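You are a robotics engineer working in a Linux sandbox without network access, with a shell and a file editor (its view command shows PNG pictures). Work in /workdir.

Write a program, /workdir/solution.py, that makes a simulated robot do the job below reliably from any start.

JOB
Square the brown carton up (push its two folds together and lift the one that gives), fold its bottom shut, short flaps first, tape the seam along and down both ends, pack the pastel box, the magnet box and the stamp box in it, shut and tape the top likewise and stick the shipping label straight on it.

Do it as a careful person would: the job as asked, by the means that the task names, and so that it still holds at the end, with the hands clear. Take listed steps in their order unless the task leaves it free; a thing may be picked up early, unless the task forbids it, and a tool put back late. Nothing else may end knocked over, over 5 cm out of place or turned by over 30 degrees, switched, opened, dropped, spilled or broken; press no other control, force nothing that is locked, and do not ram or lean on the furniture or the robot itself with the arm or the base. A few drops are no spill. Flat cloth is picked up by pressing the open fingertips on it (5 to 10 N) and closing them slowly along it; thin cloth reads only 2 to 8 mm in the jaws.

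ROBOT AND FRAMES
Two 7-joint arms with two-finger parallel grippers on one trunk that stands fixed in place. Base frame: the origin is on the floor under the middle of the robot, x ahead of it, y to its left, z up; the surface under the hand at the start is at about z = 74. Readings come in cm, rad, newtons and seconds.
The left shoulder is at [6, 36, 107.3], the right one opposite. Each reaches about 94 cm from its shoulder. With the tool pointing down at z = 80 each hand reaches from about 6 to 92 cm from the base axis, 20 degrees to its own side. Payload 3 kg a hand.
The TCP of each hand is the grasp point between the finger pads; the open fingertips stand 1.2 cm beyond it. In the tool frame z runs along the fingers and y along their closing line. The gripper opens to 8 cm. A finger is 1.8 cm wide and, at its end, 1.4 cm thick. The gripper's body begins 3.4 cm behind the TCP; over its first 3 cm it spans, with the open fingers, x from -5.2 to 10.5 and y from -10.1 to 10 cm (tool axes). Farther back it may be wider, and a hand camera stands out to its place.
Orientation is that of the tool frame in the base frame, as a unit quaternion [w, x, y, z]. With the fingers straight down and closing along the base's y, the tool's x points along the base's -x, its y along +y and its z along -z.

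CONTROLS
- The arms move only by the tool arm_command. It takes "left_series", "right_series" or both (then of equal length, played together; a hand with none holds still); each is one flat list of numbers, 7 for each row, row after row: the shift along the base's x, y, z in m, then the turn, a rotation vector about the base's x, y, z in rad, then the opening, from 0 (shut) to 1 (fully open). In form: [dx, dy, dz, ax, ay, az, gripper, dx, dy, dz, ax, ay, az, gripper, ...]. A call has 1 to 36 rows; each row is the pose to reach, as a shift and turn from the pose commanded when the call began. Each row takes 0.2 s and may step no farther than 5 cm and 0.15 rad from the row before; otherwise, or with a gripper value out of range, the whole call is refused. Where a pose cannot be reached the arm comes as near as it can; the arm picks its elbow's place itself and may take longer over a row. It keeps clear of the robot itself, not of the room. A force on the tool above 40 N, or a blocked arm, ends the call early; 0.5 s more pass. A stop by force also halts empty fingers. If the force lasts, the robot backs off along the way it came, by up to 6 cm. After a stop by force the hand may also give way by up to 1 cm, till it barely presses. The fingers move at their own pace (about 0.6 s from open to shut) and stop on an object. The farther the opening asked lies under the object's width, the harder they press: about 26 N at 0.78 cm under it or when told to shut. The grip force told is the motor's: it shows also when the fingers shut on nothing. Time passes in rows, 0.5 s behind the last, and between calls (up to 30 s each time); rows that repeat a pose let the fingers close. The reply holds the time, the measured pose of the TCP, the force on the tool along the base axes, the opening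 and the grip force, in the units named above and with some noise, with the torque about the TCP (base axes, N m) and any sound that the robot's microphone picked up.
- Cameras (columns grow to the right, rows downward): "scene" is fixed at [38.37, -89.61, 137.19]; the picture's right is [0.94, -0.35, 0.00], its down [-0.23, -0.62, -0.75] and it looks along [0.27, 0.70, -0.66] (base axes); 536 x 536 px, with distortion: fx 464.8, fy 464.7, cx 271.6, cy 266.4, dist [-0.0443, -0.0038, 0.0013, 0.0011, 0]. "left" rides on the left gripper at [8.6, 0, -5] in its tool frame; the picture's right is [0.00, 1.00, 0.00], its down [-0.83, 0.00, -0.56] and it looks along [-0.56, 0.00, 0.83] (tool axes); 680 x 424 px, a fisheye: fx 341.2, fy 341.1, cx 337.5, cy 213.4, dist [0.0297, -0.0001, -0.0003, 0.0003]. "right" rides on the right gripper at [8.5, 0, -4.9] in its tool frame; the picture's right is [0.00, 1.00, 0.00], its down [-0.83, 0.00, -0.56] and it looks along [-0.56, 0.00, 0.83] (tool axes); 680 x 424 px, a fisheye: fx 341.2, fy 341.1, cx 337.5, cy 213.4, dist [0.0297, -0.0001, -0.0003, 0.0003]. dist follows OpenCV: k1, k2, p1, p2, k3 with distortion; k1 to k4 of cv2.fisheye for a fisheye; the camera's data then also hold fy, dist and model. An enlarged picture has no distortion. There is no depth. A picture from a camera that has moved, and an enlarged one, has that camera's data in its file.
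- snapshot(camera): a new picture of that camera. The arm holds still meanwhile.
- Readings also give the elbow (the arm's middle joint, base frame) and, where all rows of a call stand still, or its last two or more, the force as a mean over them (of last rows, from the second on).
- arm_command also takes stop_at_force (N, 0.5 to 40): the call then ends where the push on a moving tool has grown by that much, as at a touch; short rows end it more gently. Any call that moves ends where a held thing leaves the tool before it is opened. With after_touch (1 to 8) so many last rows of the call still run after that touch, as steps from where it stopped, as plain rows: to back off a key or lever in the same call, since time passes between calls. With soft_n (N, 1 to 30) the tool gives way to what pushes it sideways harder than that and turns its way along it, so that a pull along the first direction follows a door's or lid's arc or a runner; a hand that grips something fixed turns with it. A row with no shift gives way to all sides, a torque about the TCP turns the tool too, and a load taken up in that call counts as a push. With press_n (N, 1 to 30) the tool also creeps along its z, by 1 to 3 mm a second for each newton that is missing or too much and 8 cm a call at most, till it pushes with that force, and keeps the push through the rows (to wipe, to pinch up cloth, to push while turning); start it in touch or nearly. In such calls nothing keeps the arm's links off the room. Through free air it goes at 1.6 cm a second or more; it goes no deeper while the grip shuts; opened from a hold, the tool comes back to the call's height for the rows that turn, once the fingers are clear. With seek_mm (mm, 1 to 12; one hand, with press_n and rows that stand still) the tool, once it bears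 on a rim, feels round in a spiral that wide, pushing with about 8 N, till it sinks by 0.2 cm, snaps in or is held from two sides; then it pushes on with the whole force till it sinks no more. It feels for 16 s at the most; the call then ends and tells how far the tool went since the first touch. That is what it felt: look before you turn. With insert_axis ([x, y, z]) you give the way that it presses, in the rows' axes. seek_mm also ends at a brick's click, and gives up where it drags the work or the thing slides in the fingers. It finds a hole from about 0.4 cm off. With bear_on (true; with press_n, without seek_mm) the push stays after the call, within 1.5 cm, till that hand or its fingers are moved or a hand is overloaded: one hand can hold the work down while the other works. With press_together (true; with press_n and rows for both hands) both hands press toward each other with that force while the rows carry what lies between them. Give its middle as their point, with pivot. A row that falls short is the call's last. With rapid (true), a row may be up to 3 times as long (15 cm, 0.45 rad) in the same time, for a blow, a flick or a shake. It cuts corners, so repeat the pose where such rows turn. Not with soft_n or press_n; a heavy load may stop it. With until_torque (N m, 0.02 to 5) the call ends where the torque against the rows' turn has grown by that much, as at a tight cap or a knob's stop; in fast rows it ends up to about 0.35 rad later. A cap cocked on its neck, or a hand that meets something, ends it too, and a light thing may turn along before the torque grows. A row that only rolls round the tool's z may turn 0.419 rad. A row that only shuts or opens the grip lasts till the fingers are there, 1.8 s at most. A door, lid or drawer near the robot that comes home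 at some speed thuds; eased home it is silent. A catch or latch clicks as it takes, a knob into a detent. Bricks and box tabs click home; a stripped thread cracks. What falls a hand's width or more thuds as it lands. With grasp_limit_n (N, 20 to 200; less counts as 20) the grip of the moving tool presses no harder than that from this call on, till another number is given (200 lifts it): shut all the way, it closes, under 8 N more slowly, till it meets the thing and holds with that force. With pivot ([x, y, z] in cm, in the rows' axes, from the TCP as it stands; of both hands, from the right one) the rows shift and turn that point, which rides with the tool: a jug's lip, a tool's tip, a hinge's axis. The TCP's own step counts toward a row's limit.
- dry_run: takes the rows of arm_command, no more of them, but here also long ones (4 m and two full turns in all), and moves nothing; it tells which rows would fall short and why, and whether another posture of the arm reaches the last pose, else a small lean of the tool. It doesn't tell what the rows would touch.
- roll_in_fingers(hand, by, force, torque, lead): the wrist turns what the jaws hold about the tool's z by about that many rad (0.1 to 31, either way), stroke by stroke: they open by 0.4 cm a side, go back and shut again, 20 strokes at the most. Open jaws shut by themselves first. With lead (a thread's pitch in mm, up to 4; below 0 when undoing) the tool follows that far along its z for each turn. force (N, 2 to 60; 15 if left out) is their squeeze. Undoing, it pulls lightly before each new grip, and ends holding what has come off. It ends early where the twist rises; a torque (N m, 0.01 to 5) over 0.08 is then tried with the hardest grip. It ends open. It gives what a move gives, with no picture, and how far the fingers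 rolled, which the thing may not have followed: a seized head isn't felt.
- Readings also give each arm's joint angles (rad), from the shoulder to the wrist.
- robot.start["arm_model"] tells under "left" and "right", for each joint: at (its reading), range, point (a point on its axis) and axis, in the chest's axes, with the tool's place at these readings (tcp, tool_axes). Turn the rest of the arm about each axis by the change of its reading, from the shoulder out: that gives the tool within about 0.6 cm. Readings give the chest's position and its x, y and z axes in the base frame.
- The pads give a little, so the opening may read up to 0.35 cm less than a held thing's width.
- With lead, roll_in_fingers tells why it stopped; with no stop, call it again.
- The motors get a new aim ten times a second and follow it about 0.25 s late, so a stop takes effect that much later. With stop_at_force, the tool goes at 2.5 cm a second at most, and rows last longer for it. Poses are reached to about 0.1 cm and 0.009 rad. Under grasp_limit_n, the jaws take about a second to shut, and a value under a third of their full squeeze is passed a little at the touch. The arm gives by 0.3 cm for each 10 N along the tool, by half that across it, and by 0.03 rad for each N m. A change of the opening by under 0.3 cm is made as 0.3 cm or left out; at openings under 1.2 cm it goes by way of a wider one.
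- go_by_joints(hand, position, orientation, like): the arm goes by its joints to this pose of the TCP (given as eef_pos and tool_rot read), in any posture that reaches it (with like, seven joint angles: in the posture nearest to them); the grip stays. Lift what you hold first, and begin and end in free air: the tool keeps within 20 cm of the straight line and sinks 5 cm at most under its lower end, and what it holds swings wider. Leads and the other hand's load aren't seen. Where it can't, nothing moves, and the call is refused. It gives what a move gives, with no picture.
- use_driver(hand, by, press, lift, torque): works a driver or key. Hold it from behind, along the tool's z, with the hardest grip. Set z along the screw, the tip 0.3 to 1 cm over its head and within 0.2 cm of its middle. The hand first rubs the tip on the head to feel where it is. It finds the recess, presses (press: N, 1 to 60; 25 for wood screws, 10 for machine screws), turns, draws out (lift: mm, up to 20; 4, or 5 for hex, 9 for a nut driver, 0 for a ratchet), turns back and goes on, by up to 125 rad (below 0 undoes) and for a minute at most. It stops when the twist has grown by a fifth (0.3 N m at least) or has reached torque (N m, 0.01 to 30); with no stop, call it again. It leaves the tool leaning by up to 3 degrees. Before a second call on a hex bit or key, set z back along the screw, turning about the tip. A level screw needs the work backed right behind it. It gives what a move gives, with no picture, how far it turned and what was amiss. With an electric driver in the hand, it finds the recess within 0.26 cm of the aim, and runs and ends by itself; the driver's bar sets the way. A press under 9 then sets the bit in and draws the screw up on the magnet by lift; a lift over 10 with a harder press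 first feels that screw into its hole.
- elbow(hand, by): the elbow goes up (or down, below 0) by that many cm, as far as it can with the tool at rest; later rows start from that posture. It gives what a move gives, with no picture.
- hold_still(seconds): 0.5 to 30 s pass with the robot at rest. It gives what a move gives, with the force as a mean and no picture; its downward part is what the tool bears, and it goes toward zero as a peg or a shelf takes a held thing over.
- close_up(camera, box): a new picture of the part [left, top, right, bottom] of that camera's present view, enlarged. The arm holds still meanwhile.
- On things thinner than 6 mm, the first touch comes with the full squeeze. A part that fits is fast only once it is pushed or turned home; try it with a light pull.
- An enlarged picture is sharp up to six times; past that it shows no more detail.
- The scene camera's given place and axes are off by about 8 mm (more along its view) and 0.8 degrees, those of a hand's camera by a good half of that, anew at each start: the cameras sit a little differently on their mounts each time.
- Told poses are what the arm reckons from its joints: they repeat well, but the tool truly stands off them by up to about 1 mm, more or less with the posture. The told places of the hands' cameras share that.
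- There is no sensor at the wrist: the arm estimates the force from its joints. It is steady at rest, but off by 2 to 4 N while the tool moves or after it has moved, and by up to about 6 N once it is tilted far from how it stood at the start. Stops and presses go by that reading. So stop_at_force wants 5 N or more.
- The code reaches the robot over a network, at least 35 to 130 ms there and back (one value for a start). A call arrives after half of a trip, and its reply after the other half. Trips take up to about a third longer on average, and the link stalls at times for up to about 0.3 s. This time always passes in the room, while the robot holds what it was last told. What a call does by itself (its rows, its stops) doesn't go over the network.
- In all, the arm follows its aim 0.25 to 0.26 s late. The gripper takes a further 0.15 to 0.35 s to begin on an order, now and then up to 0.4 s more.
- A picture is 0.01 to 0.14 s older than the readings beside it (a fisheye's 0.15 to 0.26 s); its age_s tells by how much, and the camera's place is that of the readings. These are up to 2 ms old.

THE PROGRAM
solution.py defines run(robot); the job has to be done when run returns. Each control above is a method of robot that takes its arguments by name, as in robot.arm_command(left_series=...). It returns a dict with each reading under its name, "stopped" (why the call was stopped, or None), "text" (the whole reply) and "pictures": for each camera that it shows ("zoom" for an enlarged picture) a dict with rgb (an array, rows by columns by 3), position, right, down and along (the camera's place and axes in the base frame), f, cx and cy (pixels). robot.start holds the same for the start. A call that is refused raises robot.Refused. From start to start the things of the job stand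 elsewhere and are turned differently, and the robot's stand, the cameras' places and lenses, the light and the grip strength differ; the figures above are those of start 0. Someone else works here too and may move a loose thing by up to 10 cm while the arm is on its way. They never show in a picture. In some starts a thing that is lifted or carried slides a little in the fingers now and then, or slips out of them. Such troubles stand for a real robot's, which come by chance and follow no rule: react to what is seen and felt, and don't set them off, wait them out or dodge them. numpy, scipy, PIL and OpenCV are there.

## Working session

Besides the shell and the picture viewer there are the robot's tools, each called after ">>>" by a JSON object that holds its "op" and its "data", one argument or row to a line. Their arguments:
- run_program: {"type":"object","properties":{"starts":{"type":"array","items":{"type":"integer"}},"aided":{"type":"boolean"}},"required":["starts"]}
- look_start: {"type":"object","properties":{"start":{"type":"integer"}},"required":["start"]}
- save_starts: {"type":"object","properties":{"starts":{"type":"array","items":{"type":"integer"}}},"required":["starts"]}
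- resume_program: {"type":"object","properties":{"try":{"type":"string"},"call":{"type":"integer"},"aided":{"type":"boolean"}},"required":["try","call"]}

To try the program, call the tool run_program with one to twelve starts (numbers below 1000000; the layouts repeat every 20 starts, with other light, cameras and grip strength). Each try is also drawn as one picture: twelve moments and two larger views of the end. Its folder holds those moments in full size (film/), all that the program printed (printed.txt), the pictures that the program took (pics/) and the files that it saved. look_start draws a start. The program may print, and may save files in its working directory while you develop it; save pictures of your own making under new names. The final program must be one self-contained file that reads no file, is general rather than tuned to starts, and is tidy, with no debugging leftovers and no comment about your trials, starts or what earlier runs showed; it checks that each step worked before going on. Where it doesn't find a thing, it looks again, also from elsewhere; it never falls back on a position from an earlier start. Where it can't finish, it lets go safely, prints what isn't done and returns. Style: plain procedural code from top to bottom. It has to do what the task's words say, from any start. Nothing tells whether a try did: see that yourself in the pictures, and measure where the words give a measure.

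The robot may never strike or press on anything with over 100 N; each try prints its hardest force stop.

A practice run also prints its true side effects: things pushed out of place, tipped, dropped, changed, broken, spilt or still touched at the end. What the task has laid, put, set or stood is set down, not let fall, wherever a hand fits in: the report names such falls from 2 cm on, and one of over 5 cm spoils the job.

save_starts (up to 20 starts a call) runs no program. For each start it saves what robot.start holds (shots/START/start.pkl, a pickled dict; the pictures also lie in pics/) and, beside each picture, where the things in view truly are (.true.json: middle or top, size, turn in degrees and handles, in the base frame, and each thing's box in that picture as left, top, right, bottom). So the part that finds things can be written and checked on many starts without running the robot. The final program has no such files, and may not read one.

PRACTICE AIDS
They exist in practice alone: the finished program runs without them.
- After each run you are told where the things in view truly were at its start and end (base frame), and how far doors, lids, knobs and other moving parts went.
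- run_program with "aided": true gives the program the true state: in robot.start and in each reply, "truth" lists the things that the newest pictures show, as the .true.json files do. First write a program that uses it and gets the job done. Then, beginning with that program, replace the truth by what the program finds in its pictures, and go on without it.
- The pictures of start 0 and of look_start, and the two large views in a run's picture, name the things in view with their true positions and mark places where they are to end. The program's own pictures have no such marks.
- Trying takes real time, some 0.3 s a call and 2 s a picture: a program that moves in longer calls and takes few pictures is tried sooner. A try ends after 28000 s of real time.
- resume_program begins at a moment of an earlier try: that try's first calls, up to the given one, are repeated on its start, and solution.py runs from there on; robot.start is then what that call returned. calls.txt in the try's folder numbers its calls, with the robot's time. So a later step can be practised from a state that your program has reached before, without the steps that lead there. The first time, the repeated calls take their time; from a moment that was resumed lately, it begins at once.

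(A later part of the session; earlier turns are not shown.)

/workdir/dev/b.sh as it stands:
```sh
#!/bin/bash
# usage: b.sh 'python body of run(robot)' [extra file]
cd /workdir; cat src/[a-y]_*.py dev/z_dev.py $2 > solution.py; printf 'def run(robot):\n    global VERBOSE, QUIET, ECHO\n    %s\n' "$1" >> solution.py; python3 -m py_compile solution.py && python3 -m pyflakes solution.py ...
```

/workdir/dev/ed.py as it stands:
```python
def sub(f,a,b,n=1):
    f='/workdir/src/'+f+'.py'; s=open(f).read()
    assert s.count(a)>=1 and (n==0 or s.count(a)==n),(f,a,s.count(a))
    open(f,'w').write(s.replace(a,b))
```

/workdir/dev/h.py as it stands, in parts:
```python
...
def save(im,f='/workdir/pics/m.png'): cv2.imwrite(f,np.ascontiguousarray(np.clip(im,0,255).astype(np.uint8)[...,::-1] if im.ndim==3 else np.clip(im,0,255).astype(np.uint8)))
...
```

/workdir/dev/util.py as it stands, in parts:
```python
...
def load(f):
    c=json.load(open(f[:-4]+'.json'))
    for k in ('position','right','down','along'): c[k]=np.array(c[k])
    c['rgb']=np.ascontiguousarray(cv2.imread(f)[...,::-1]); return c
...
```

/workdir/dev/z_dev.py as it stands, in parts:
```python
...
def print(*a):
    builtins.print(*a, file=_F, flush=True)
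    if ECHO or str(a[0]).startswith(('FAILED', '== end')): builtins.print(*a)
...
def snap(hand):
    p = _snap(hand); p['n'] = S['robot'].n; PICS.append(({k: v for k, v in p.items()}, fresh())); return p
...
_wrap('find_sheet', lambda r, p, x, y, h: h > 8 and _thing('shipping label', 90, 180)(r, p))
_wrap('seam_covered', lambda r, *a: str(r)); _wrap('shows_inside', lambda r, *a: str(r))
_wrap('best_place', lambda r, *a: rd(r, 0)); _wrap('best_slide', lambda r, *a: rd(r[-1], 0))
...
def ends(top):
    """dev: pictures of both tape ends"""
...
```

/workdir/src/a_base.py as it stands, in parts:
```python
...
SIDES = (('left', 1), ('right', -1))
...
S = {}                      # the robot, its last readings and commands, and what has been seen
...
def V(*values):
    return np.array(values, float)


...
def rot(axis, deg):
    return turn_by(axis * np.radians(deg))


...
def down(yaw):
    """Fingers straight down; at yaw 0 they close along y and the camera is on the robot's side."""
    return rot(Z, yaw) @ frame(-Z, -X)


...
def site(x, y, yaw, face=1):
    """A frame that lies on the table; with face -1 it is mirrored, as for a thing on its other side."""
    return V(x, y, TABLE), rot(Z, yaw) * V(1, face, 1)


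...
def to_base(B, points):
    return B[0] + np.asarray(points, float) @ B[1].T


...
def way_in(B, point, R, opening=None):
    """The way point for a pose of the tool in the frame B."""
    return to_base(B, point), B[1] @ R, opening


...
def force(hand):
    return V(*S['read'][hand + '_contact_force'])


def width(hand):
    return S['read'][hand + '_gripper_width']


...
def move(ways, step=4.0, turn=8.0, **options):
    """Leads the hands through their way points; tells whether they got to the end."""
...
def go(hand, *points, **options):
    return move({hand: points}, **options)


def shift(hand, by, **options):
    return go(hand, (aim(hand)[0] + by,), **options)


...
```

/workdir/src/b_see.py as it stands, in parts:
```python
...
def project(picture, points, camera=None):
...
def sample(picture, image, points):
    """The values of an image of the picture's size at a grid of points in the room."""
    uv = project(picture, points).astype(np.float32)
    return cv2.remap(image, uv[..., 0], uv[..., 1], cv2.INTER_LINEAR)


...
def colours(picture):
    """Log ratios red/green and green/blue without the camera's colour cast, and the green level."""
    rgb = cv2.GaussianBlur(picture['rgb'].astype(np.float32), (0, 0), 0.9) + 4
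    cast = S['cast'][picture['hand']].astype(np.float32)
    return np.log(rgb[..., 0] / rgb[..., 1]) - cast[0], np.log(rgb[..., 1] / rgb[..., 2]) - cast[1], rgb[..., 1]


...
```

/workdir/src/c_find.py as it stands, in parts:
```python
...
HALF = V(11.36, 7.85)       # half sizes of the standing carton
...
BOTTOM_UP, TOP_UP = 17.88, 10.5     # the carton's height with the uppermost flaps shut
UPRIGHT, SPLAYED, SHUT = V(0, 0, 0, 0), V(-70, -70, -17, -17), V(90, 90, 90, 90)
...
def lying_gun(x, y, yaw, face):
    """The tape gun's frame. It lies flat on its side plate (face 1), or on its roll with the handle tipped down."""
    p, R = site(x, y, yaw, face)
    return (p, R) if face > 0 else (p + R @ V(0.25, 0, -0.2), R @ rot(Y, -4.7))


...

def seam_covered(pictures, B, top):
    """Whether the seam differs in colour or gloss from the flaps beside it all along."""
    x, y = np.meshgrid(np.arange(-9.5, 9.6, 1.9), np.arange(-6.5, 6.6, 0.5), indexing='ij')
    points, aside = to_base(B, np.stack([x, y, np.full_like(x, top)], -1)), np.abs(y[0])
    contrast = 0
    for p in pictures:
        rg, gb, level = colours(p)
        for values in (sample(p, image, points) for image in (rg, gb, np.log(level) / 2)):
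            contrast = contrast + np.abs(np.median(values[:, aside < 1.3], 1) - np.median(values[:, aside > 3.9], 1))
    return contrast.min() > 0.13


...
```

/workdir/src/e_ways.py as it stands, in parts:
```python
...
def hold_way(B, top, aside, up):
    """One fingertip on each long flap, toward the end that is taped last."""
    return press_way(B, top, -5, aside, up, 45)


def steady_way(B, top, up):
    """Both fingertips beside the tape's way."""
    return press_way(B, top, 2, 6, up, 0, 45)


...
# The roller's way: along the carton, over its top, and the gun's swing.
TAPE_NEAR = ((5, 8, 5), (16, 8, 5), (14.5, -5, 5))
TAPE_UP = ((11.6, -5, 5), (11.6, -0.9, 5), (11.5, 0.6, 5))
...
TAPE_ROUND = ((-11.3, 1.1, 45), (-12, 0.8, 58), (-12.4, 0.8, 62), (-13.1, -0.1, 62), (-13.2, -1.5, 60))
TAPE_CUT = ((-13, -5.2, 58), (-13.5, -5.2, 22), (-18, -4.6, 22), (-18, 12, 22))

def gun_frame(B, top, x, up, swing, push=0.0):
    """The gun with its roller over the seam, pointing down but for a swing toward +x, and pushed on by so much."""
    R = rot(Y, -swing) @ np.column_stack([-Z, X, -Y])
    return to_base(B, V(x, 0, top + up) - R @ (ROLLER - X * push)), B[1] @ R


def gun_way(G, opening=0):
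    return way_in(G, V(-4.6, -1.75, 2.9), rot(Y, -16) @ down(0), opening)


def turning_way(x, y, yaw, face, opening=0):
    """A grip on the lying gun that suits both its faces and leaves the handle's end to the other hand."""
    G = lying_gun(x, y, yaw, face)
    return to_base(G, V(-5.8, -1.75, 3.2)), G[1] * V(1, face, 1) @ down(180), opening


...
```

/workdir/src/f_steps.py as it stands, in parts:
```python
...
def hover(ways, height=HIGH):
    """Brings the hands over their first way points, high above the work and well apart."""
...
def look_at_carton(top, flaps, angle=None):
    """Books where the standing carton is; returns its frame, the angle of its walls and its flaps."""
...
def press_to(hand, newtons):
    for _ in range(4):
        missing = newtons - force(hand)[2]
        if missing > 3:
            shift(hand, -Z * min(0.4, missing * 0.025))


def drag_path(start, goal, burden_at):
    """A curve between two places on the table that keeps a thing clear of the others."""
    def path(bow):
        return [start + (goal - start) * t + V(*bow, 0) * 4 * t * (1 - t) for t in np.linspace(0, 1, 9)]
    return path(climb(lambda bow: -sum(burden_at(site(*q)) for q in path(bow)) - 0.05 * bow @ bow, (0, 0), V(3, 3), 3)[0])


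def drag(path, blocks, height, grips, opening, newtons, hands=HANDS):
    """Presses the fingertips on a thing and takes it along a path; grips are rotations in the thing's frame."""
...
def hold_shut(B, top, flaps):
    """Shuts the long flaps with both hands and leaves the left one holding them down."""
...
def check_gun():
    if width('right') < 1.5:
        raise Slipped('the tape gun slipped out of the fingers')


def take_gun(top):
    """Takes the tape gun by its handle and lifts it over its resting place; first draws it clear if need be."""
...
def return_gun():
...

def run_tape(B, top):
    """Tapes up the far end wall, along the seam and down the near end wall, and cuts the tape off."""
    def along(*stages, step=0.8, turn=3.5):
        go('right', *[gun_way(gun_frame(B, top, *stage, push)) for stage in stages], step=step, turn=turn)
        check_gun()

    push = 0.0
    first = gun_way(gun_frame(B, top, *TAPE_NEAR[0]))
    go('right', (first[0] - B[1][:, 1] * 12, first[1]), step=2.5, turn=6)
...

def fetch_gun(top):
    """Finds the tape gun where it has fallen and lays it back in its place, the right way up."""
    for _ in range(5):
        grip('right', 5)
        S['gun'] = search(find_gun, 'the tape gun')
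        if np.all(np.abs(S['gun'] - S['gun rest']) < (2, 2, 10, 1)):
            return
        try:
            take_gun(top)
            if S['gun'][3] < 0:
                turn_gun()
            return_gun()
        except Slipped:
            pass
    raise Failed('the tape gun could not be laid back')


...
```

```bash
cd /workdir; head -42 runs/085_start108/log.txt | sed 's/ FL\[[^]]*\]//' | cut -c4-150; cat > dev/e4.py <<'E'
import sys,cv2,numpy as np,glob
rows=[]
for d in sys.argv[1:]:
  for dd in sorted(glob.glob('/workdir/runs/'+d+'*')):
    fs=sorted(glob.glob(dd+'/see*.png'))
    for i in range(0,len(fs),4):
        ims=[cv2.resize(cv2.imread(f),(250,250),interpolation=cv2.INTER_AREA) for f in fs[i:i+2]]
        r=np.hstack(ims); cv2.putText(r,dd.split('/')[-1]+' %d'%(i//4),(4,16),0,0.5,(0,255,255),1); rows.append(r)
c=min(3,len(rows)); rows+=[np.zeros_like(rows[0])]*(-len(rows)%c)
cv2.imwrite('/workdir/pics/m.png',np.vstack([np.hstack(rows[i:i+c]) for i in range(0,len(rows),c)]))
E
python3 dev/e4.py 085 084
```

```text
0 x1 at call 181 t=303
   182 roller[13.6,-0,-4.9] sw-5 F[-1,1,-3] M-0.02 g21 w2.20 gun[-4.7,1.7,1.5] wall[0.2,7.2]-0
   183 roller[12.7,0,-5] sw-6 F[1,2,-3] M-0.59 g21 w2.20 gun[-4.6,1.7,1.6] wall[0.2,7.2]-0
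   184 roller[12.2,-0.1,-5] sw-5 F[2,1,-3] M-0.78 g21 w2.24 gun[-4.7,1.8,1.5] wall[0.2,7.2]-0
   185 roller[11.8,0,-4.9] sw-4 F[1,0,-3] M-0.86 g21 w2.26 gun[-4.6,2,1.6] wall[0.2,7.2]-0
#186 SLID red tape g [-4.7,1.7,1.5]>[-4.6,2.0,1.5] yaw 43.0 tilt 93
   186 roller[11.4,0,-4.9] sw-2 F[2,0,-2] M-0.86 g21 w2.32 gun[-4.6,2,1.5] wall[0.2,7.2]-0
   187 roller[10.9,-0,-4.7] sw-0 F[2,3,-4] M-0.87 g21 w2.38 gun[-4.6,2.2,1.5] wall[0.2,7.2]-0
   188 roller[10.4,-0,-4.7] sw1 F[0,1,-4] M-0.87 g21 w2.44 gun[-4.6,2.3,1.5] wall[0.2,7.2]-0
#189 SLID red tape g [-4.6,2.0,1.5]>[-4.6,2.5,1.4] yaw 33.0 tilt 91
   189 roller[9.9,-0.1,-4.6] sw2 F[3,2,-4] M-0.80 g21 w2.48 gun[-4.6,2.5,1.4] wall[0.2,7.2]-0
   190 roller[9.4,0,-4.4] sw4 F[2,2,-3] M-0.94 g21 w2.56 gun[-4.5,2.6,1.5] wall[0.2,7.2]-0
   191 roller[8.9,-0.1,-4.4] sw5 F[2,1,-3] M-0.93 g21 w2.60 gun[-4.5,2.8,1.4] wall[0.2,7.2]-0
#192 SLID red tape g [-4.6,2.5,1.4]>[-4.5,2.9,1.3] yaw 25.0 tilt 90
   192 roller[8.5,-0,-4.2] sw7 F[2,2,-4] M-1.04 g21 w2.68 gun[-4.5,2.9,1.3] wall[0.2,7.2]-0
   193 roller[8.1,-0.1,-4] sw8 F[3,1,-2] M-1.00 g21 w2.72 gun[-4.4,2.9,1.3] wall[0.2,7.2]-0
   194 roller[7.7,-0.1,-3.8] sw10 F[3,0,-3] M-1.27 g20 w2.78 gun[-4.4,3,1.3] wall[0.2,7.2]-0
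   195 roller[7.7,-0,-3.9] sw9 F[1,1,-4] M-0.78 g21 w2.78 gun[-4.4,3.1,1.3] wall[0.2,7.2]-0
   196 roller[7.8,-0.1,-4.1] sw9 F[1,0,-4] M-0.66 g21 w2.76 gun[-4.4,3.1,1.4] wall[0.2,7.2]-0
   197 roller[7.8,-0,-3.1] sw9 F[-0,0,-4] M-0.68 g21 w2.76 gun[-4.4,3.1,1.4] wall[0.2,7.2]-0
   198 roller[7.8,-0.1,-1.5] sw9 F[0,1,-2] M-0.49 g21 w2.76 gun[-4.4,3,1.3] wall[0.2,7.2]-0
   199 roller[7.8,-0.1,-0.1] sw9 F[-1,1,-4] M-0.63 g21 w2.76 gun[-4.4,3,1.3] wall[0.2,7.2]-0
   200 roller[7.8,-0,1] sw9 F[1,1,-3] M-0.64 g21 w2.76 gun[-4.4,3,1.3] wall[0.2,7.2]-0
   201 roller[7.8,-0.1,1.6] sw9 F[-0,2,-3] M-0.58 g21 w2.76 gun[-4.4,3.1,1.4] wall[0.2,7.2]-0
   202 roller[7.8,-0,2.2] sw9 F[-1,1,-2] M-0.46 g20 w2.68 gun[-4.5,2.8,1.3] wall[0.2,7.2]-0
#203 SLID red tape g [-4.5,2.9,1.3]>[-5.4,1.8,1.5] yaw -166.0 tilt 91
   203 roller[7.6,-0.1,2.9] sw9 F[-3,0,-4] M-0.17 g21 w2.20 gun[-5.4,1.8,1.5] wall[0.2,7.2]-0
   204 roller[12.8,-0,1.9] sw-5 F[-2,2,-4] M-0.05 g21 w2.20 gun[-5.3,1.8,1.5] wall[0.2,7.2]-0
   205 roller[10.4,-0,2.1] sw-4 F[-1,1,2] M-0.15 g21 w2.20 gun[-5.3,1.7,1.5] wall[0.2,7.2]-0 heard: rip
   206 roller[10.3,-0,2.1] sw-4 F[-2,1,6] M-0.09 g21 w2.20 gun[-5.4,1.7,1.5] wall[0.2,7.2]-0
   207 roller[10.4,-0,2.1] sw-4 F[-2,1,10] M-0.02 g21 w2.20 gun[-5.4,1.7,1.5] wall[0.2,7.2]-0
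   208 roller[8.9,0.1,2.1] sw-4 F[-1,2,10] M-0.29 g21 w2.20 gun[-5.3,1.7,1.4] wall[0.2,7.3]-0 heard: rip
   209 roller[3.9,0,2.1] sw-4 F[-0,1,11] M-0.32 g21 w2.20 gun[-5.3,1.8,1.4] wall[0.2,7.2]-0 heard: rip
   216 roller[-4.2,0,2.1] sw-4 F[-0,1,14] M-0.17 g21 w2.20 gun[-5.4,1.7,1.5] wall[0.2,7.4]-0 heard: rip, rip
   217 roller[-10.2,-0,2.1] sw-4 F[-2,3,16] M-0.31 g21 w2.20 gun[-5.4,1.7,1.5] wall[0.1,7.4]-0 heard: rip
   218 roller[-11.6,0.1,1.7] sw-4 F[0,2,4] M-0.49 g21 w2.20 gun[-5.4,1.7,1.4] wall[0.1,7.4]-0
   219 roller[-13.6,0,1.6] sw-4 F[-1,1,-4] M-0.22 g21 w2.20 gun[-5.4,1.7,1.5] wall[0.2,7.5]-0
   220 roller[-13.4,0.1,0.3] sw-57 F[-3,1,-4] M0.11 g21 w2.24 gun[-5.5,1.6,1.4] wall[0.2,7.5]-0
   221 roller[-13.4,0,-0.7] sw-57 F[-3,1,-2] M0.02 g21 w2.24 gun[-5.5,1.6,1.4] wall[0.2,7.5]-0
   222 roller[-13,-0,-0.8] sw-57 F[-4,2,-5] M0.05 g21 w2.24 gun[-5.5,1.6,1.4] wall[0.2,7.5]-0
   223 roller[-13,-0,-0.9] sw-56 F[-5,1,-3] M0.36 g21 w2.24 gun[-5.5,1.6,1.4] wall[0.2,7.5]-0
   224 roller[-12.8,-0,-0.9] sw-56 F[-7,2,-3] M0.42 g21 w2.26 gun[-5.4,1.5,1.4] wall[0.2,7.5]-0 heard: rip
```

View /workdir/pics/m.png

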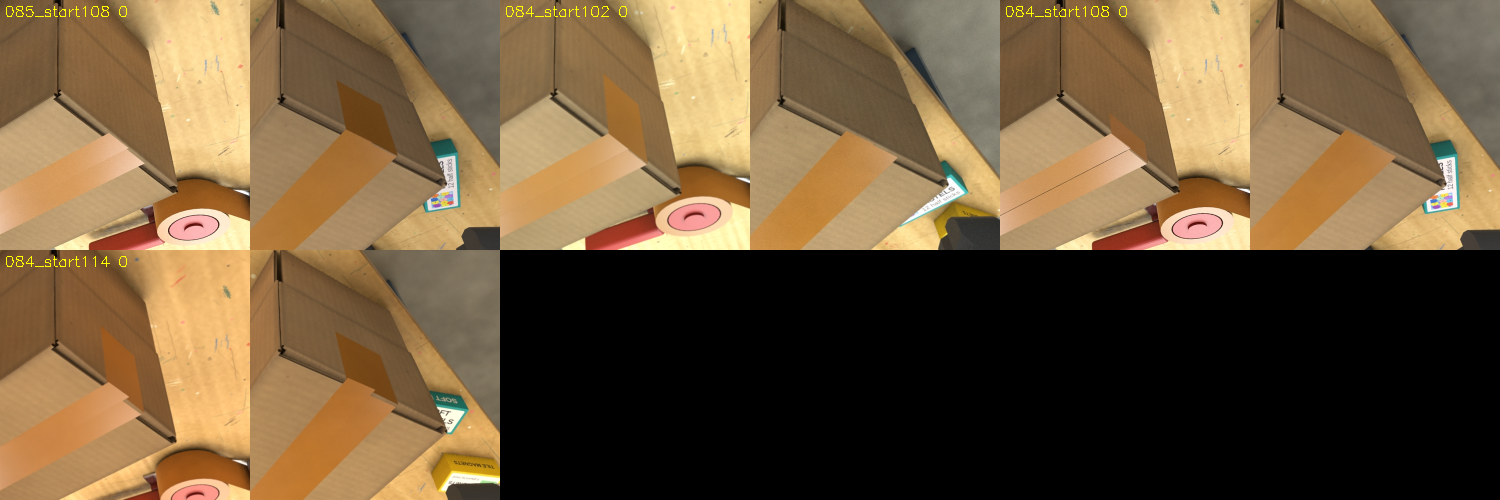

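```bash
cd /workdir; for s in 102 114; do grep roller runs/084_start$s/log.txt | sed -n 3,9p | sed 's/ FL\[[^]]*\]//' | cut -c4-150; echo; done; grep -l "roller\[" runs/*/log.txt runs/*/printed.txt 2>/dev/null | tr '\n' ' '; python3 - <<'E'
import json
d=json.load(open('/workdir/shots/8/pics/000_scene.true.json'))
d=d if isinstance(d,list) else d.get('things',d)
for t in d:
    if 'gun' in t['name']: print(t)
E
```

```text
   176 roller[14.5,-0.1,-5.1] sw-5 F[-2,0,-6] M-0.06 g33 w2.20 gun[-4.6,1.7,1.3] wall[0.1,7.2]-1
   179 roller[12.4,0,-4.9] sw-7 F[3,0,-7] M-1.17 g33 w2.20 gun[-4.6,1.8,1.3] wall[0.1,7.2]-1 heard: rip
   180 roller[12.4,0,-0.9] sw-7 F[3,-0,-8] M-1.10 g33 w2.20 gun[-4.6,1.8,1.3] wall[0.1,7.2]-1 heard: rip
   181 roller[11.8,0.1,0.7] sw-6 F[-0,-2,-2] M-0.44 g33 w2.20 gun[-4.5,1.8,1.3] wall[0.1,7.2]-1 heard: rip
   184 roller[11.3,-0,1.1] sw-6 F[1,0,-2] M-0.84 g33 w2.20 gun[-4.6,1.8,1.3] wall[0.1,7.2]-1
   185 roller[11.4,-0,1] sw-7 F[2,-0,-0] M-0.89 g33 w2.20 gun[-4.5,1.8,1.3] wall[0.1,7.2]-1
   186 roller[11.5,0,0.8] sw-7 F[3,-1,-1] M-1.15 g33 w2.20 gun[-4.6,1.8,1.3] wall[0.1,7.2]-1

   191 roller[14.5,0,-5] sw-5 F[-0,-1,-2] M-0.04 g36 w2.20 gun[-4.2,1.8,1.4] wall[0.1,7.3]0
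   194 roller[12.4,-0.1,-4.9] sw-7 F[4,-1,-3] M-0.91 g36 w2.20 gun[-4.2,1.7,1.3] wall[0.1,7.3]0 heard: rip
   195 roller[12.3,-0.2,-0.9] sw-7 F[4,-1,-5] M-0.83 g36 w2.20 gun[-4.3,1.8,1.4] wall[0.1,7.3]0 heard: rip
   196 roller[11.7,-0.1,0.6] sw-5 F[2,-1,-3] M-0.31 g36 w2.20 gun[-4.3,1.8,1.3] wall[0.1,7.3]0
   199 roller[10.7,-0,1.1] sw-5 F[1,-1,2] M0.00 g36 w2.20 gun[-4.3,1.7,1.4] wall[0.1,7.3]0 heard: rip
   200 roller[10.8,-0,1.1] sw-5 F[1,-1,5] M0.09 g36 w2.20 gun[-4.2,1.8,1.4] wall[0.1,7.3]0
   201 roller[10.8,-0,1.1] sw-5 F[2,-1,8] M0.07 g36 w2.20 gun[-4.3,1.8,1.4] wall[0.1,7.3]0

runs/083_start109/log.txt runs/084_start102/log.txt runs/084_start108/log.txt runs/084_start114/log.txt runs/085_start108/log.txt runs/085_start108/printed.txt 
```

```bash
cd /workdir/dev; cat > t1.py <<'E'
from h import *
m,c,t,LOG,PICS=pickle.load(open('/workdir/runs/084_start108/log.pkl','rb'))
for name,ns,a,k,r,T in LOG:
    if name=='find_gun': n=ns; place=r
p=[p for p,_ in PICS if p['n'] in n][-1]
S['mount']=m; S['cast']=c
G=lying_gun(*place)
xs,ys=np.meshgrid(np.arange(-17,17,0.04),np.arange(8,-8,-0.04))
ims=[]
for z in (0.3,5.6):
    P=to_base(G,np.stack([xs,ys,np.full_like(xs,z)],-1)); uv=project(p,P).astype(np.float32)
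    im=cv2.remap(p['rgb'],uv[...,0],uv[...,1],cv2.INTER_CUBIC)
    for x in range(-15,17,5): cv2.line(im,(int((x+17)/.04),0),(int((x+17)/.04),10),(0,0,255),2)
    for y in range(-6,7,2): cv2.line(im,(840,int((8-y)/.04)),(850,int((8-y)/.04)),(0,0,255),2)
    ims.append(im)
save(np.vstack(ims))
E
python3 t1.py
```

```text
(no output)
```

View /workdir/pics/m.png

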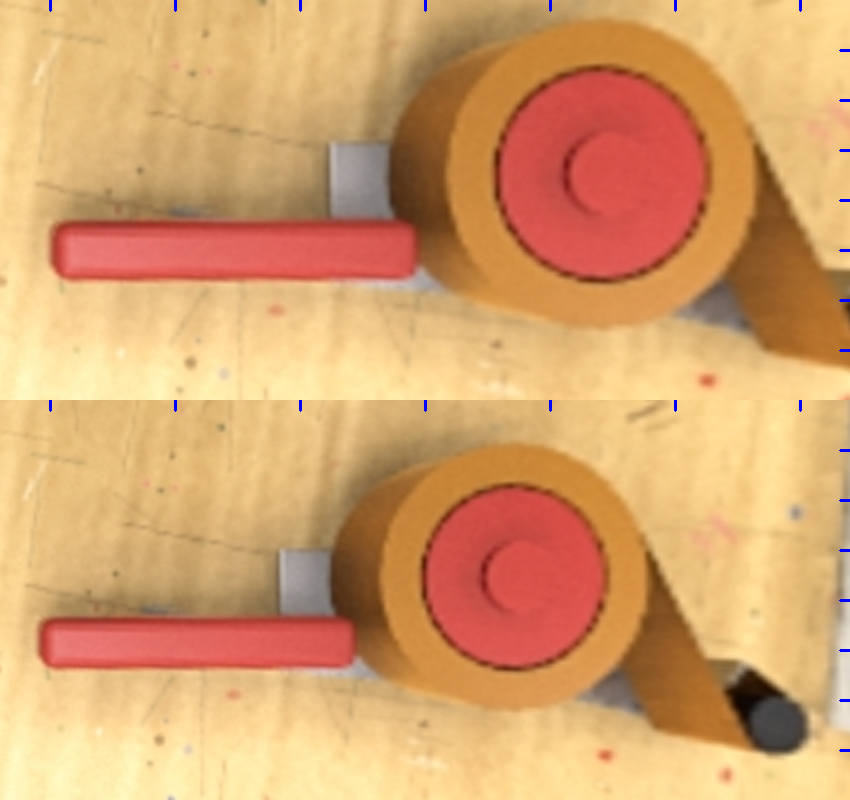

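```bash
cd /workdir/dev; cat > x.py <<'E'
def x1():
    global TAPING
    top = TAPING = BOTTOM_UP; B = site(*S['carton'])
    def along(x, up, swing, lead=0, step=0.8, turn=3.5):
        p, R, _ = gun_way(gun_frame(B, top, x, up, swing))
        go('right', (p, rot(B[1][:, 1], lead) @ R), step=step, turn=turn)
        check_gun()
        return 'rip' in S['read']['text']
    along(13.6, -5, 5); along(12.6, -5, 5)
    print('quick'); r = along(12.2, -5, 5, 8, turn=8.2)
    if not r:
        print('roll'); r = along(12.2, -4.3, 5, 10, turn=8.2)
    lead = 10
    while not r and lead < 30:
        lead += 2.5; r = along(12.2, -4.3, 5, lead)
    for up in (-3, -1): along(12.2, up, 5, lead)
    along(12.2, -1, 5, 0); along(13, -1, 5, 0)
    TAPING = 0
E
./b.sh 'ECHO=False; dev_run(robot,[x1],"084_start108",call=181)' dev/x.py
```

```text
(no output)
```

>>> {"op": "resume_program", "data": {
  "try": "084_start108",
  "call": 181,
  "aided": true
}}

```text
start 108: the program ran to its end; ended at 311 s after 7 calls; force stops 0; side effects: parcel back bottom is still touched; parcel front bottom is still touched; parcel gun is still touched; picture: runs/086_start108/film.png
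truly, at the start (base frame, cm): brown carton middle [66.3, -23.8, 74.2], turned -80.0 degrees; pastel box middle [49.0, -0.8, 75.3], turned -114.0 degrees; brown carton inside top [62.0, -24.6, 81.8], turned -80.0 degrees; magnet box middle [82.3, -2.8, 75.6], turned -77.0 degrees; stamp box middle [66.1, -5.0, 75.8], turned -25.0 degrees; shipping label middle [68.6, 13.4, 81.5], turned -100.0 degrees; brown carton back bottom flap middle [60.2, -40.1, 75.1], turned to 0.0 degrees (shut 90.0, open 0.0); brown carton right bottom flap middle [61.2, -43.5, 74.4], turned to -0.0 degrees (shut 90.0, open 0.0); brown carton front bottom flap middle [57.6, -25.3, 74.2], turned to 0.0 degrees (shut 90.0, open 0.0); brown carton left bottom flap middle [57.4, -21.8, 74.8], turned to 0.0 degrees (shut 90.0, open 0.0); brown carton back wall middle [69.0, -38.6, 75.1], turned to 178.0 degrees (shut 90.0, open 0.0); brown carton right wall middle [69.6, -42.0, 74.4], turned to 2.0 degrees (shut 90.0, open 0.0); brown carton left wall middle [65.7, -20.3, 74.8], turned to 2.0 degrees (shut 90.0, open 0.0); red tape gun middle [62.9, -60.6, 76.9], turned 10.0 degrees; brown carton back top flap middle [77.7, -37.0, 75.1], turned to 0.0 degrees (shut 90.0, open 0.0); brown carton right top flap middle [77.9, -40.5, 74.4], turned to -0.0 degrees (shut 90.0, open 0.0)
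truly, at the end (base frame, cm): brown carton middle [54.8, -16.8, 86.6], turned -162.0 degrees; pastel box middle [49.0, -0.8, 75.3], turned -114.0 degrees; brown carton inside top [57.2, -24.0, 91.1], turned -162.0 degrees; magnet box middle [82.3, -2.8, 75.6], turned -77.0 degrees; stamp box middle [66.1, -4.4, 75.8], turned -28.0 degrees; shipping label middle [68.6, 13.4, 81.5], turned -100.0 degrees; brown carton right bottom flap middle [50.1, -26.4, 90.9], turned to 96.2 degrees (shut 90.0, open 0.0); brown carton front bottom flap middle [56.0, -20.4, 91.7], turned to 90.6 degrees (shut 90.0, open 0.0); brown carton back bottom flap middle [58.2, -27.8, 91.7], turned to 90.6 degrees (shut 90.0, open 0.0); red tape gun middle [72.8, -18.4, 104.6], turned 33.0 degrees; brown carton right wall middle [46.5, -27.6, 86.6], turned to 89.2 degrees (shut 90.0, open 0.0); brown carton back wall middle [59.4, -31.4, 86.6], turned to 90.8 degrees (shut 90.0, open 0.0); brown carton left bottom flap middle [64.1, -21.7, 91.0], turned to 94.7 degrees (shut 90.0, open 0.0); brown carton right top flap middle [46.5, -27.6, 78.1], turned to -0.0 degrees (shut 90.0, open 0.0); brown carton left wall middle [67.8, -20.6, 86.6], turned to 89.2 degrees (shut 90.0, open 0.0); brown carton front top flap middle [54.8, -16.6, 77.8], turned to -2.7 degrees (shut 90.0, open 0.0)
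truly, parts that move: brown carton back bottom flap turns from 90 (shut) to 0 (open) degrees: 0 at the start, 0 to 90.6 on the way, 90.6 at the end; brown carton right bottom flap turns from 90 (shut) to 0 (open) degrees: -0 at the start, -0 to 96.2 on the way, 96.2 at the end; brown carton front bottom flap turns from 90 (shut) to 0 (open) degrees: 0 at the start, 0 to 90.6 on the way, 90.6 at the end; brown carton left bottom flap turns from 90 (shut) to 0 (open) degrees: 0 at the start, 0 to 94.7 on the way, 94.7 at the end; brown carton back wall turns from 90 (shut) to 0 (open) degrees: 178 at the start, 90.8 to 178 on the way, 90.8 at the end; brown carton right wall turns from 90 (shut) to 0 (open) degrees: 2 at the start, 2 to 89.2 on the way, 89.2 at the end; brown carton left wall turns from 90 (shut) to 0 (open) degrees: 2 at the start, 2 to 89.2 on the way, 89.2 at the end; brown carton back top flap turns from 90 (shut) to 0 (open) degrees: 0 at the start, 0 to 3.8 on the way, 3.7 at the end
== end at call 188 t=311
```

```bash
cd /workdir; grep -v SLID runs/086_start108/log.txt | sed 's/ FL\[[^]]*\]//' | cut -c1-150
```

```text
== 0 x1 at call 181 t=303
      182 roller[13.6,-0,-4.9] sw-5 F[-1,1,-3] M-0.02 g21 w2.20 gun[-4.7,1.7,1.5] wall[0.2,7.2]-0
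      183 roller[12.8,0,-5] sw-5 F[-0,2,-3] M-0.23 g20 w2.20 gun[-4.7,1.7,1.6] wall[0.2,7.2]-0
quick
      184 roller[10.1,-0.2,-4.6] sw2 F[1,1,-3] M-0.90 g21 w2.46 gun[-4.6,2.4,1.5] wall[0.2,7.2]-0
      185 roller[9.5,-0,-2.5] sw4 F[1,1,-3] M-1.03 g21 w2.54 gun[-4.5,2.6,1.4] wall[0.2,7.2]-0 heard: rip
      186 roller[9.4,-0,-0.5] sw4 F[2,1,-4] M-0.80 g21 w2.56 gun[-4.5,2.6,1.4] wall[0.2,7.2]-0 heard: rip
      187 roller[12.3,-0,-1] sw-5 F[-2,1,-3] M-0.23 g21 w2.24 gun[-5,1.8,1.5] wall[0.2,7.2]-0
      188 roller[12.9,-0,-1] sw-5 F[-3,0,-3] M-0.03 g21 w2.20 gun[-5.1,1.7,1.5] wall[0.2,7.2]-0
== end at call 188 t=311
```

```bash
cd /workdir/dev; sed -n '/^def colours/,/^def /p;/^def sample/,/^def /p' ../src/b_see.py; cat > t2.py <<'E'
from h import *
def prof(p,B,top,s):
    z,y=np.meshgrid(np.arange(1,8.1,1),np.arange(-6.5,6.6,0.5),indexing='ij'); aside=np.abs(y[0])
    pts=to_base(B,np.stack([np.full_like(y,s*11.3),y,top-z],-1)); rg,gb,level=colours(p); out=[]
    for im in (rg,gb,np.log(level)/2):
        v=sample(p,im,pts); out.append(np.median(v[:,aside<1.3],1)-np.median(v[:,aside>3.9],1))
    return np.array(out)
if __name__=='__main__':
  for d in ('084_start102','084_start108','084_start114','085_start108'):
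    m,c,t,LOG,PICS=pickle.load(open(f'/workdir/runs/{d}/log.pkl','rb')); S['mount']=m; S['cast']=c
    st=pickle.load(open(sorted(glob.glob(f'/workdir/runs/{d}/state?.pkl'))[-1],'rb')); B=site(*st['carton'])
    for (p,_),s in zip(PICS[-2:],(1,-1)):
        print(d,s,*[np.round(100*o).astype(int) for o in prof(p,B,BOTTOM_UP,s)])
E
python3 t2.py; grep -ho " g[0-9]* " ../runs/08[2-6]*/log.txt | sort | uniq -c; grep -h "right_grasp_force\|about .* N at" -r ../shots/*/ 2>/dev/null | head -3
```

```text
def sample(picture, image, points):
    """The values of an image of the picture's size at a grid of points in the room."""
    uv = project(picture, points).astype(np.float32)
    return cv2.remap(image, uv[..., 0], uv[..., 1], cv2.INTER_LINEAR)


def silhouette(picture, faces, camera=None):
def colours(picture):
    """Log ratios red/green and green/blue without the camera's colour cast, and the green level."""
    rgb = cv2.GaussianBlur(picture['rgb'].astype(np.float32), (0, 0), 0.9) + 4
    cast = S['cast'][picture['hand']].astype(np.float32)
    return np.log(rgb[..., 0] / rgb[..., 1]) - cast[0], np.log(rgb[..., 1] / rgb[..., 2]) - cast[1], rgb[..., 1]


def evidence(picture, kind):
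     76  g 
      7  g20 
     79  g21 
      6  g22 
      1  g32 
     30  g33 
      2  g34 
     23  g36 
      1  g37 
      2  g40 
     14  g41 
      1  g42 Traceback (most recent call last):
  File "/workdir/dev/t2.py", line 11, in <module>
    st=pickle.load(open(sorted(glob.glob(f'/workdir/runs/{d}/state?.pkl'))[-1],'rb')); B=site(*st['carton'])
                                                                                               ~~^^^^^^^^^^
KeyError: 'carton'
```

```bash
cd /workdir/dev; sed -i "s|st=pickle.load(open(sorted(glob.glob(f'/workdir/runs/{d}/state?.pkl'))\[-1\],'rb'))|st=pickle.loads(list(pickle.load(open(f'/workdir/runs/{d}/states.pkl','rb')).values())[-1])|" t2.py; python3 t2.py
```

```text
084_start102 1 [18 16 16 16 15 12  1  0] [42 40 40 40 39 28  2  0] [ 1  0  0 -1  0 -1 -1 -1]
084_start102 -1 [-1  0  0  1  0  0  0  0] [ 1  0  1  1  0  1 -1 -1] [-1 -1  0  0  0  0 -1 -1]
084_start108 1 [18 15 -1  0  0 -1  0  0] [27 26  0  1  0  0  0  0] [-1 -4  0 -1 -1 -1  0  0]
084_start108 -1 [ 0  0  0  0 -1  0  0  0] [1 0 0 0 1 0 0 0] [0 0 0 1 0 0 0 0]
084_start114 1 [17 15 16 15 15  7  0  0] [37 37 38 36 37 15  1  0] [ 2  0  0  0  0 -2 -1 -1]
084_start114 -1 [23 23 23 22 22 21  2  0] [58 68 69 66 67 56  3  0] [ -5 -11 -11 -11 -11 -10  -1   0]
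085_start108 1 [1 1 0 1 0 0 1 1] [ 3  0  2  1  1 -1  0  1] [ 0  0 -1 -1 -1  0  0 -1]
085_start108 -1 [24 23 23 23 23 18  0  0] [65 62 63 62 62 44  0  0] [-10 -11 -11 -10 -10  -8  -1  -1]
```

```bash
cd /workdir/dev; cat > t1.py <<'E'
from ed import sub
import re
s=open('../src/f_steps.py').read()
old=s[s.index('def run_tape(B, top):'):s.index('def fetch_gun(top):')]
sub('f_steps', old, '''def roll(B, top, *stages, push=0.0, lead=0.0, step=0.8, turn=3.5):
    """Leads the roller through stages of its way; returns the moment on the hand, which a push toward +x raises.

    With a lead, the hand is turned that much ahead of the gun, which gives in a weak grip and pries the jaws apart.
    """
    ways = [gun_way(gun_frame(B, top, *stage, push)) for stage in stages]
    go('right', *[(p, rot(B[1][:, 1], lead) @ R) for p, R, _ in ways], step=step, turn=turn)
    check_gun()
    return -V(*S['read']['right_wrist_torque']) @ B[1][:, 1]


def tape_far_wall(B, top, free, firmness):
    """Presses the tape's end on, rolls it up the wall and feels over the edge; returns the roller's height there."""
    handle, lead = width('right'), 0.0
    for up, more in ((-5.3, 3.5), (-5.3, 3.5), (-5.3, 1), (-4.5, 1), (-3.5, 1), (-2.3, 1), (-0.8, 0)):
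        if roll(B, top, (11.7, up, 5), lead=lead) - free < 1.05 * firmness:
            lead += more * firmness if width('right') > handle + 0.03 else 0.6
    roll(B, top, (11.7, -0.4, 5), (11.6, 0.6, 5), (11.2, 1, 5))
    for up in np.arange(1.4, 3.5, 0.4):
        if roll(B, top, (10.8, up, 5)) - free < 0.5:
            break
    return up


def tape_seam(B, top, weight, push):
    """Rolls along the seam with an even force, the left hand making way; returns the push that this needs."""
    for x in (10.8, 9, 4, -4, -10.5):
        for _ in range(4):
            roll(B, top, (x, 1, 5), push=push)
            missing = 12 - (force('right')[2] - weight)
            if abs(missing) < 4:
                break
            push = np.clip(push + np.clip(missing * 0.025, -0.3, 0.3), -2.5, 1)
        if x == 4:
            go('left', hold_way(B, top, 0, 4), steady_way(B, top, 5), steady_way(B, top, 0.7), step=2)
            go('left', steady_way(B, top, -0.4), step=0.5)
            press_to('left', 25)
    return push


def tape_near_wall(B, top, free, push, firmness):
    """Swings the gun round the edge, presses the roller against the wall, rolls down it and cuts the tape off."""
    free = max(free - 0.35, roll(B, top, *TAPE_ROUND, push=push))
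    handle = width('right')
    for x in np.arange(-13.25, -11.1, 0.25):
        if free - roll(B, top, (x, -0.6, 58), push=push) > 0.6 * firmness or width('right') > handle + 0.14 * firmness:
            break
    roll(B, top, (x + 0.3, -5.2, 58), *TAPE_CUT[:2], push=push)
    roll(B, top, *TAPE_CUT[2:], push=push, step=2, turn=7)


def run_tape(B, top, firmness):
    """Tapes up the far end wall, along the seam and down the near end wall."""
    first = gun_way(gun_frame(B, top, *TAPE_NEAR[0]))
    go('right', (first[0] - B[1][:, 1] * 12, first[1]), step=2.5, turn=6)
    free = roll(B, top, *TAPE_NEAR, step=2.5, turn=6)
    weight = force('right')[2]
    push = tape_seam(B, top, weight, 1.3 - tape_far_wall(B, top, free, firmness))
    tape_near_wall(B, top, free, push, firmness)
    shift('left', B[1] @ V(0, 8, 14))


def taped(B, top):
    """Whether the tape shows all along the seam and down both ends."""
    if not tape_shows(S['pictures'], B, [(x, 0, top) for x in np.arange(-9.5, 9.6, 1.9)]):
        return False
    hover(end_ways(B, top))
    move(end_ways(B, top))
    return all([tape_shows([snap(hand)], B, [(s * HALF[0], 0, top - d) for d in (1, 2, 3, 3.8)]) for hand, s in SIDES])


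''')
sub('f_steps', '''    for _ in range(4):
        hold_shut(B, top, S['flaps'])
        laid = False
        try:
            take_gun(top)
            run_tape(B, top)
            laid = True
            return_gun()
        except Slipped:
            fetch_gun(top)
        B, _, S['flaps'] = look_at_carton(top, SHUT)
        if laid and np.mean(S['flaps'][:2]) > 66 and seam_covered(S['pictures'], B, top):
            return
''', '''    firmness = 1.0
    for _ in range(5):
        hold_shut(B, top, S['flaps'])
        laid = False
        try:
            take_gun(top)
            run_tape(B, top, firmness)
            laid, firmness = True, firmness + 0.2
            return_gun()
        except Slipped:
            fetch_gun(top)
        B, _, S['flaps'] = look_at_carton(top, SHUT)
        if laid and np.mean(S['flaps'][:2]) > 66 and taped(B, top):
            return
''')
s=open('../src/e_ways.py').read()
old=s[s.index('TAPE_NEAR = '):s.index('TAPE_CUT = ')]
sub('e_ways', old, '''TAPE_NEAR = ((5, 8, 5), (16, 8, 5), (14.5, -5.3, 5))
TAPE_ROUND = ((-13.8, 1, 5), (-13.8, 0.6, 58), (-13.8, -0.6, 58), (-13.5, -0.6, 58))
''')
sub('e_ways', '''def turning_way(''', '''def end_ways(B, top):
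    """Both hands where their cameras see the end walls."""
    return {'left': [way_in(B, V(21, 16, top + 17), rot(X, -10) @ down(-128), 8)],
            'right': [way_in(B, V(-19, -12, top + 17), down(32), 8)]}


def turning_way(''')
s=open('../src/c_find.py').read()
old=s[s.index('def seam_covered'):s.index('    contrast = 0\n    for p in pictures:\n        rg, gb, level = colours(p)\n        for values')]
sub('c_find', old, '''def tape_shows(pictures, B, line):
    """Whether the carton differs in colour or gloss, all along a line of points, from what lies on both sides."""
    across = np.arange(-6.5, 6.6, 0.5)
    points, aside = to_base(B, V(*line)[:, None] + across[:, None] * Y), np.abs(across)
''')
E
python3 t1.py; grep -n "^HALF\|^BOTTOM_UP\|TOP_UP *[=,].*=" ../src/*.py; grep -n "TAPE_ROUND\|TAPE_UP\|TAPE_ALONG" ../src/*.py; sed -i "s/_wrap('seam_covered'/_wrap('tape_shows'/" z_dev.py
cat >> z_dev.py <<'E'
_run_tape = run_tape
def run_tape(B, top, f):
    global TAPING
    TAPING = top
    try: _run_tape(B, top, f)
    finally: TAPING = 0
E
sed -n '/^def take_label/,$p' ../src/f_steps.py; cat ../src/z_run.py; sed -n '/^def find_sheet/,$p' ../src/c_find.py
```

```text
../src/c_find.py:8:HALF = V(11.36, 7.85)       # half sizes of the standing carton
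../src/c_find.py:10:BOTTOM_UP, TOP_UP = 17.88, 10.5     # the carton's height with the uppermost flaps shut
../src/e_ways.py:174:TAPE_ROUND = ((-13.8, 1, 5), (-13.8, 0.6, 58), (-13.8, -0.6, 58), (-13.5, -0.6, 58))
../src/e_ways.py:257:    guns = [gun_frame(B, top, *stage) for stage in (*TAPE_NEAR[1:], TAPE_ROUND[3], TAPE_CUT[0], TAPE_CUT[2])]
../src/f_steps.py:388:    free = max(free - 0.35, roll(B, top, *TAPE_ROUND, push=push))
def take_label(B):
    """Draws the label off its feeder with the left hand and brings it over the carton."""
    for _ in range(4):
        L = site(*S['label'])
        hover({'left': [(to_base(L, X * -8), L[1] @ down(0), 8)], 'right': [(V(35, -58, HIGH), down(40), 8)]})
        S['label'] = search(find_label, 'the label', [snap('left')])
        ways = peel_ways(site(*S['label']))
        if approach(ways) and move(part(ways, 1, 2), stop_at_force=8):
            for way in ways['left'][2:5]:
                go('left', way, step=0.15)
                grip('left', way[2])
            if move(part(ways, 5), step=0.9) and move(part(laying_ways(B), 0, 1), step=2.5, turn=6):
                hover({'right': home_ways(*(B[0][:2] + V(12, -3)))['right']})
                if label_hangs(snap('right'), aim('left')):
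                    return
        grip('left', 4)
        shift('left', -6 * aim('left')[1][:, 2])
    raise Failed('the label could not be taken')


def press_label(B, place):
    """Presses the label on with both fingertips, step by step along it."""
    x, y, _ = to_frame(B, V(*place[:2], 0))
    spots = [press_way(B, TOP_UP, x + along, y, 0, 90, 30, 3) for along in (4.3, 1.4, -1.4, -4.3)]
    hover({'left': spots})
    for way in spots:
        go('left', raised(way, 1.2), step=3)
        go('left', raised(way, -0.2), step=0.4)
        press_to('left', 12)
        go('left', raised(way, 1.2))


def stick_label():
    B = slide_carton(labelling_burden, 0, TOP_UP, SHUT, TOP_WALLS)[0]
    take_label(B)
    ways = laying_ways(B)
    play(part(ways, 1, 2), 'lowering the label', step=2.5)
    move(part(ways, 2, -3), step=0.5)
    move(part(ways, -3, -2), step=0.3)
    move(part(ways, -2), step=0.7)
    for pressed in (False, True):
        B = look_at_carton(TOP_UP, SHUT)[0]
        place = find_sheet(S['pictures'], *to_base(B, Y * LABEL_ASIDE)[:2], TOP_UP)
        need(place is not None and np.all(np.abs(to_frame(B, V(*place[:2], TABLE))[:2]) < HALF - 2), 'the label is not on the carton')
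        if not pressed:
            press_label(B, place)
    need(abs(wrap(place[2] - S['carton'][2], 90)) < 8, 'the label is askew')


STEPS = [survey, open_carton, stand_up, square_up, fold_bottom, tape_bottom, turn_over, open_top, pack, fold_top, tape_top, stick_label]


def let_go():
    """Sets down what the hands still hold and takes them clear of the work."""
    if S['opening']['right'] == 0 and width('right') > 1.5:
        rise('right')
        return_gun()
    shut = [h for h in HANDS if S['opening'][h] == 0]
    if shut:
        move({h: [(V(*aim(h)[0][:2], TABLE + 2),)] for h in shut}, stop_at_force=8)
        move({h: [(None, None, 7)] for h in shut})
    rise(*HANDS)


def run(robot):
    begin(robot)
    for done, step in enumerate(STEPS):
        try:
            step()
        except (Failed, robot.Refused) as trouble:
            print('Stopped: %s. Not done: %s.' % (trouble, ', '.join(s.__name__.replace('_', ' ') for s in STEPS[done:])))
            break
    else:
        print('The carton is packed, taped and labelled.')
    try:
        let_go()
    except robot.Refused as trouble:
        print('The hands could not be taken clear: %s' % trouble)
def find_sheet(pictures, x, y, height):
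    """The label lying level near (x, y) at a height over the table, or None."""
    starts = [(x, y, yaw) for yaw in range(0, 180, 15)]
    sheet = slab(LABEL, height, height)[4:5]
    views = [(p, cv2.morphologyEx(evidence(p, 'label'), cv2.MORPH_CLOSE, np.ones((5, 5), np.uint8))) for p in pictures]
    place, fill = fit_shape(views, lambda: sheet, starts, (1.5, 1.5, 6))
    return place if fill > 0.6 else None


def label_hangs(picture, tool):
    """Whether the label shows beyond the fingertips of the other hand, from which it droops a little."""
    across, along = np.meshgrid(np.arange(-3, 3.1, 0.3), np.arange(3, 9.1, 0.3))
    points = to_base(tool, np.stack([across, 0.5 - 0.26 * along, along], -1))
    return np.mean(sample(picture, evidence(picture, 'label'), points) > 0) > 0.35


def find_label(pictures):
    """The label on its feeder; its x points from the end that stands out into the feeder."""
    dark, grid = on_table(pictures, 'dark', 6)
    x, y, _ = strongest(cv2.GaussianBlur(dark, (0, 0), 8) * on_table(pictures, 'label', LABEL_HEIGHT)[0], grid, 6)
    place = find_sheet(pictures, x, y, LABEL_HEIGHT)
    if place is None:
        return None
    body = block((-3.3, -6, 0), (8.5, 6, LABEL_HEIGHT))
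    views = views_of(pictures, 'dark')
    dark = [sum((e * silhouette(p, to_base(site(*place[:2], place[2] + k), body))).sum() for p, e in views) for k in (0, 180)]
    return V(*place[:2], wrap(place[2] + 180 * np.argmax(dark)))
```

```bash
cd /workdir; sed -n '/== 11/,$p' runs/082_start102/log.txt | cut -c1-190 | head -40; for s in 104 105 107 108 110 112 113 114 115; do sed -n '/== 11/,$p' runs/082_start$s/log.txt | grep "find_sheet" | cut -c1-120; done; grep -n "" runs/082_start102/calls.txt | tail -3
```

```text
== 11 stick_label at call 546 t=916
  #546 best_slide: [60.0,-22.0,0.0]
   #552 MOVED pastel box [61.0,-22.2,75.7]>[60.7,-22.4,75.7] yaw -71>-89 tilt 0
   #552 MOVED magnet box [60.9,-22.2,78.6]>[60.6,-22.3,78.6] yaw -72>-89 tilt 0
   #552 MOVED stamp box [60.9,-22.2,82.0]>[60.6,-22.3,82.0] yaw -71>-89 tilt 0
  #560 find_standing: [60.5,-22.1,0.3][90.0,83.0,79.0,90.0,90.0] fill 0.98 err [-0.2,-0.0,0.3] b:90,90,?,? t:90,90,96,94 th88,
  #565 find_label: shippi [78.7,15.3,-16.1] err [-0.0,-0.0,-0.1] z81.5 tilt0
   #573 MOVED shipping l [78.7,15.3,81.5]>[78.7,15.2,82.1] yaw -106>-106 tilt 4
   #575 MOVED shipping l [78.7,15.2,82.1]>[79.0,15.2,82.6] yaw -106>-106 tilt 0
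  #582 label_hangs: True 0.89
   #586 MOVED shipping l [60.7,-18.8,85.9]>[51.8,-18.9,87.7] yaw -90>-90 tilt 35
   #587 MOVED shipping l [51.8,-18.9,87.7]>[50.5,-19.1,104.1] yaw -90>-91 tilt 55
   #588 MOVED shipping l [50.5,-19.1,104.1]>[56.8,-1.5,103.4] yaw -91>-90 tilt 90
   #589 MOVED shipping l [56.8,-1.5,103.4]>[54.1,-1.8,103.4] yaw -90>-91 tilt 84
   #590 MOVED shipping l [54.1,-1.8,103.4]>[53.6,-1.8,103.4] yaw -91>-90 tilt 90
  #594 find_standing: [60.5,-22.1,0.5][90.0,83.0,80.0,90.0,90.0] fill 0.98 err [-0.2,-0.1,0.5] b:90,90,?,? t:90,90,96,94 th88,
  #594 find_sheet: shippi [89.5,-24.1,33.0] err [36.0,-22.3,33.0] z103.4 tilt90
FAILED at call 594 stick_label>need <run_path>.Failed: the label is not on the carton 
Traceback (most recent call last):
  File "solution.py", line 1827, in dev_run
    step()
    ~~~~^^
  File "solution.py", line 1706, in stick_label
    need(place is not None and np.all(np.abs(to_frame(B, V(*place[:2], TABLE))[:2]) < HALF - 2), 'the label is not on the carton')
    ~~~~^^^^^^^^^^^^^^^^^^^^^^^^^^^^^^^^^^^^^^^^^^^^^^^^^^^^^^^^^^^^^^^^^^^^^^^^^^^^^^^^^^^^^^^^^^^^^^^^^^^^^^^^^^^^^^^^^^^^^^^^^^
  File "solution.py", line 29, in need
    raise Failed(trouble)
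<run_path>.Failed: the label is not on the carton

  #634 find_sheet: shippi [56.6,-20.9,1.1] err [0.1,0.1,0.1] z84.5 tilt0
  #664 find_sheet: shippi [56.6,-21.0,0.8] err [0.1,0.0,-0.2] z84.5 tilt0
  #571 find_sheet: shippi [55.9,-18.9,2.6] err [-0.0,0.2,-0.4] z84.6 tilt1
  #602 find_sheet: shippi [55.9,-18.8,2.2] err [-0.0,0.3,-0.8] z84.5 tilt0
  #553 find_sheet: shippi [57.1,-20.3,1.7] err [0.0,-0.0,0.7] z84.6 tilt2
  #585 find_sheet: shippi [57.1,-20.3,0.6] err [0.0,-0.0,-0.4] z84.5 tilt0
  #611 find_sheet: shippi [58.5,-19.6,0.8] err [-0.1,0.1,-0.2] z84.5 tilt0
  #642 find_sheet: shippi [58.5,-19.6,0.6] err [-0.1,0.1,-0.4] z84.5 tilt0
  #662 find_sheet: shippi [55.9,-21.0,1.1] err [0.1,0.1,0.1] z84.5 tilt0
  #691 find_sheet: shippi [55.9,-21.0,1.9] err [0.1,0.1,0.9] z84.5 tilt0
  #741 find_sheet: shippi [50.4,-21.7,-1.9] err [-0.0,-0.0,-0.9] z84.6 tilt2
  #766 find_sheet: shippi [50.4,-21.7,-1.9] err [-0.0,-0.0,-0.9] z84.5 tilt0
  #581 find_sheet: shippi [61.2,-16.7,0.8] err [-0.0,0.0,0.8] z84.5 tilt0
  #612 find_sheet: shippi [61.2,-16.7,0.4] err [0.0,0.0,0.4] z84.5 tilt0
  #573 find_sheet: shippi [55.4,-20.3,1.9] err [0.1,0.3,-0.1] z84.6 tilt1
  #602 find_sheet: shippi [55.4,-20.3,2.4] err [0.1,0.3,0.4] z84.5 tilt0
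  #552 find_sheet: shippi [58.1,-18.9,2.4] err [0.1,0.0,0.4] z84.6 tilt1
  #586 find_sheet: shippi [58.1,-18.8,2.1] err [0.1,0.1,0.1] z84.5 tilt0
592:592 996.3 s snapshot
593:593 997.4 s hold_still
594:594 997.5 s snapshot
```

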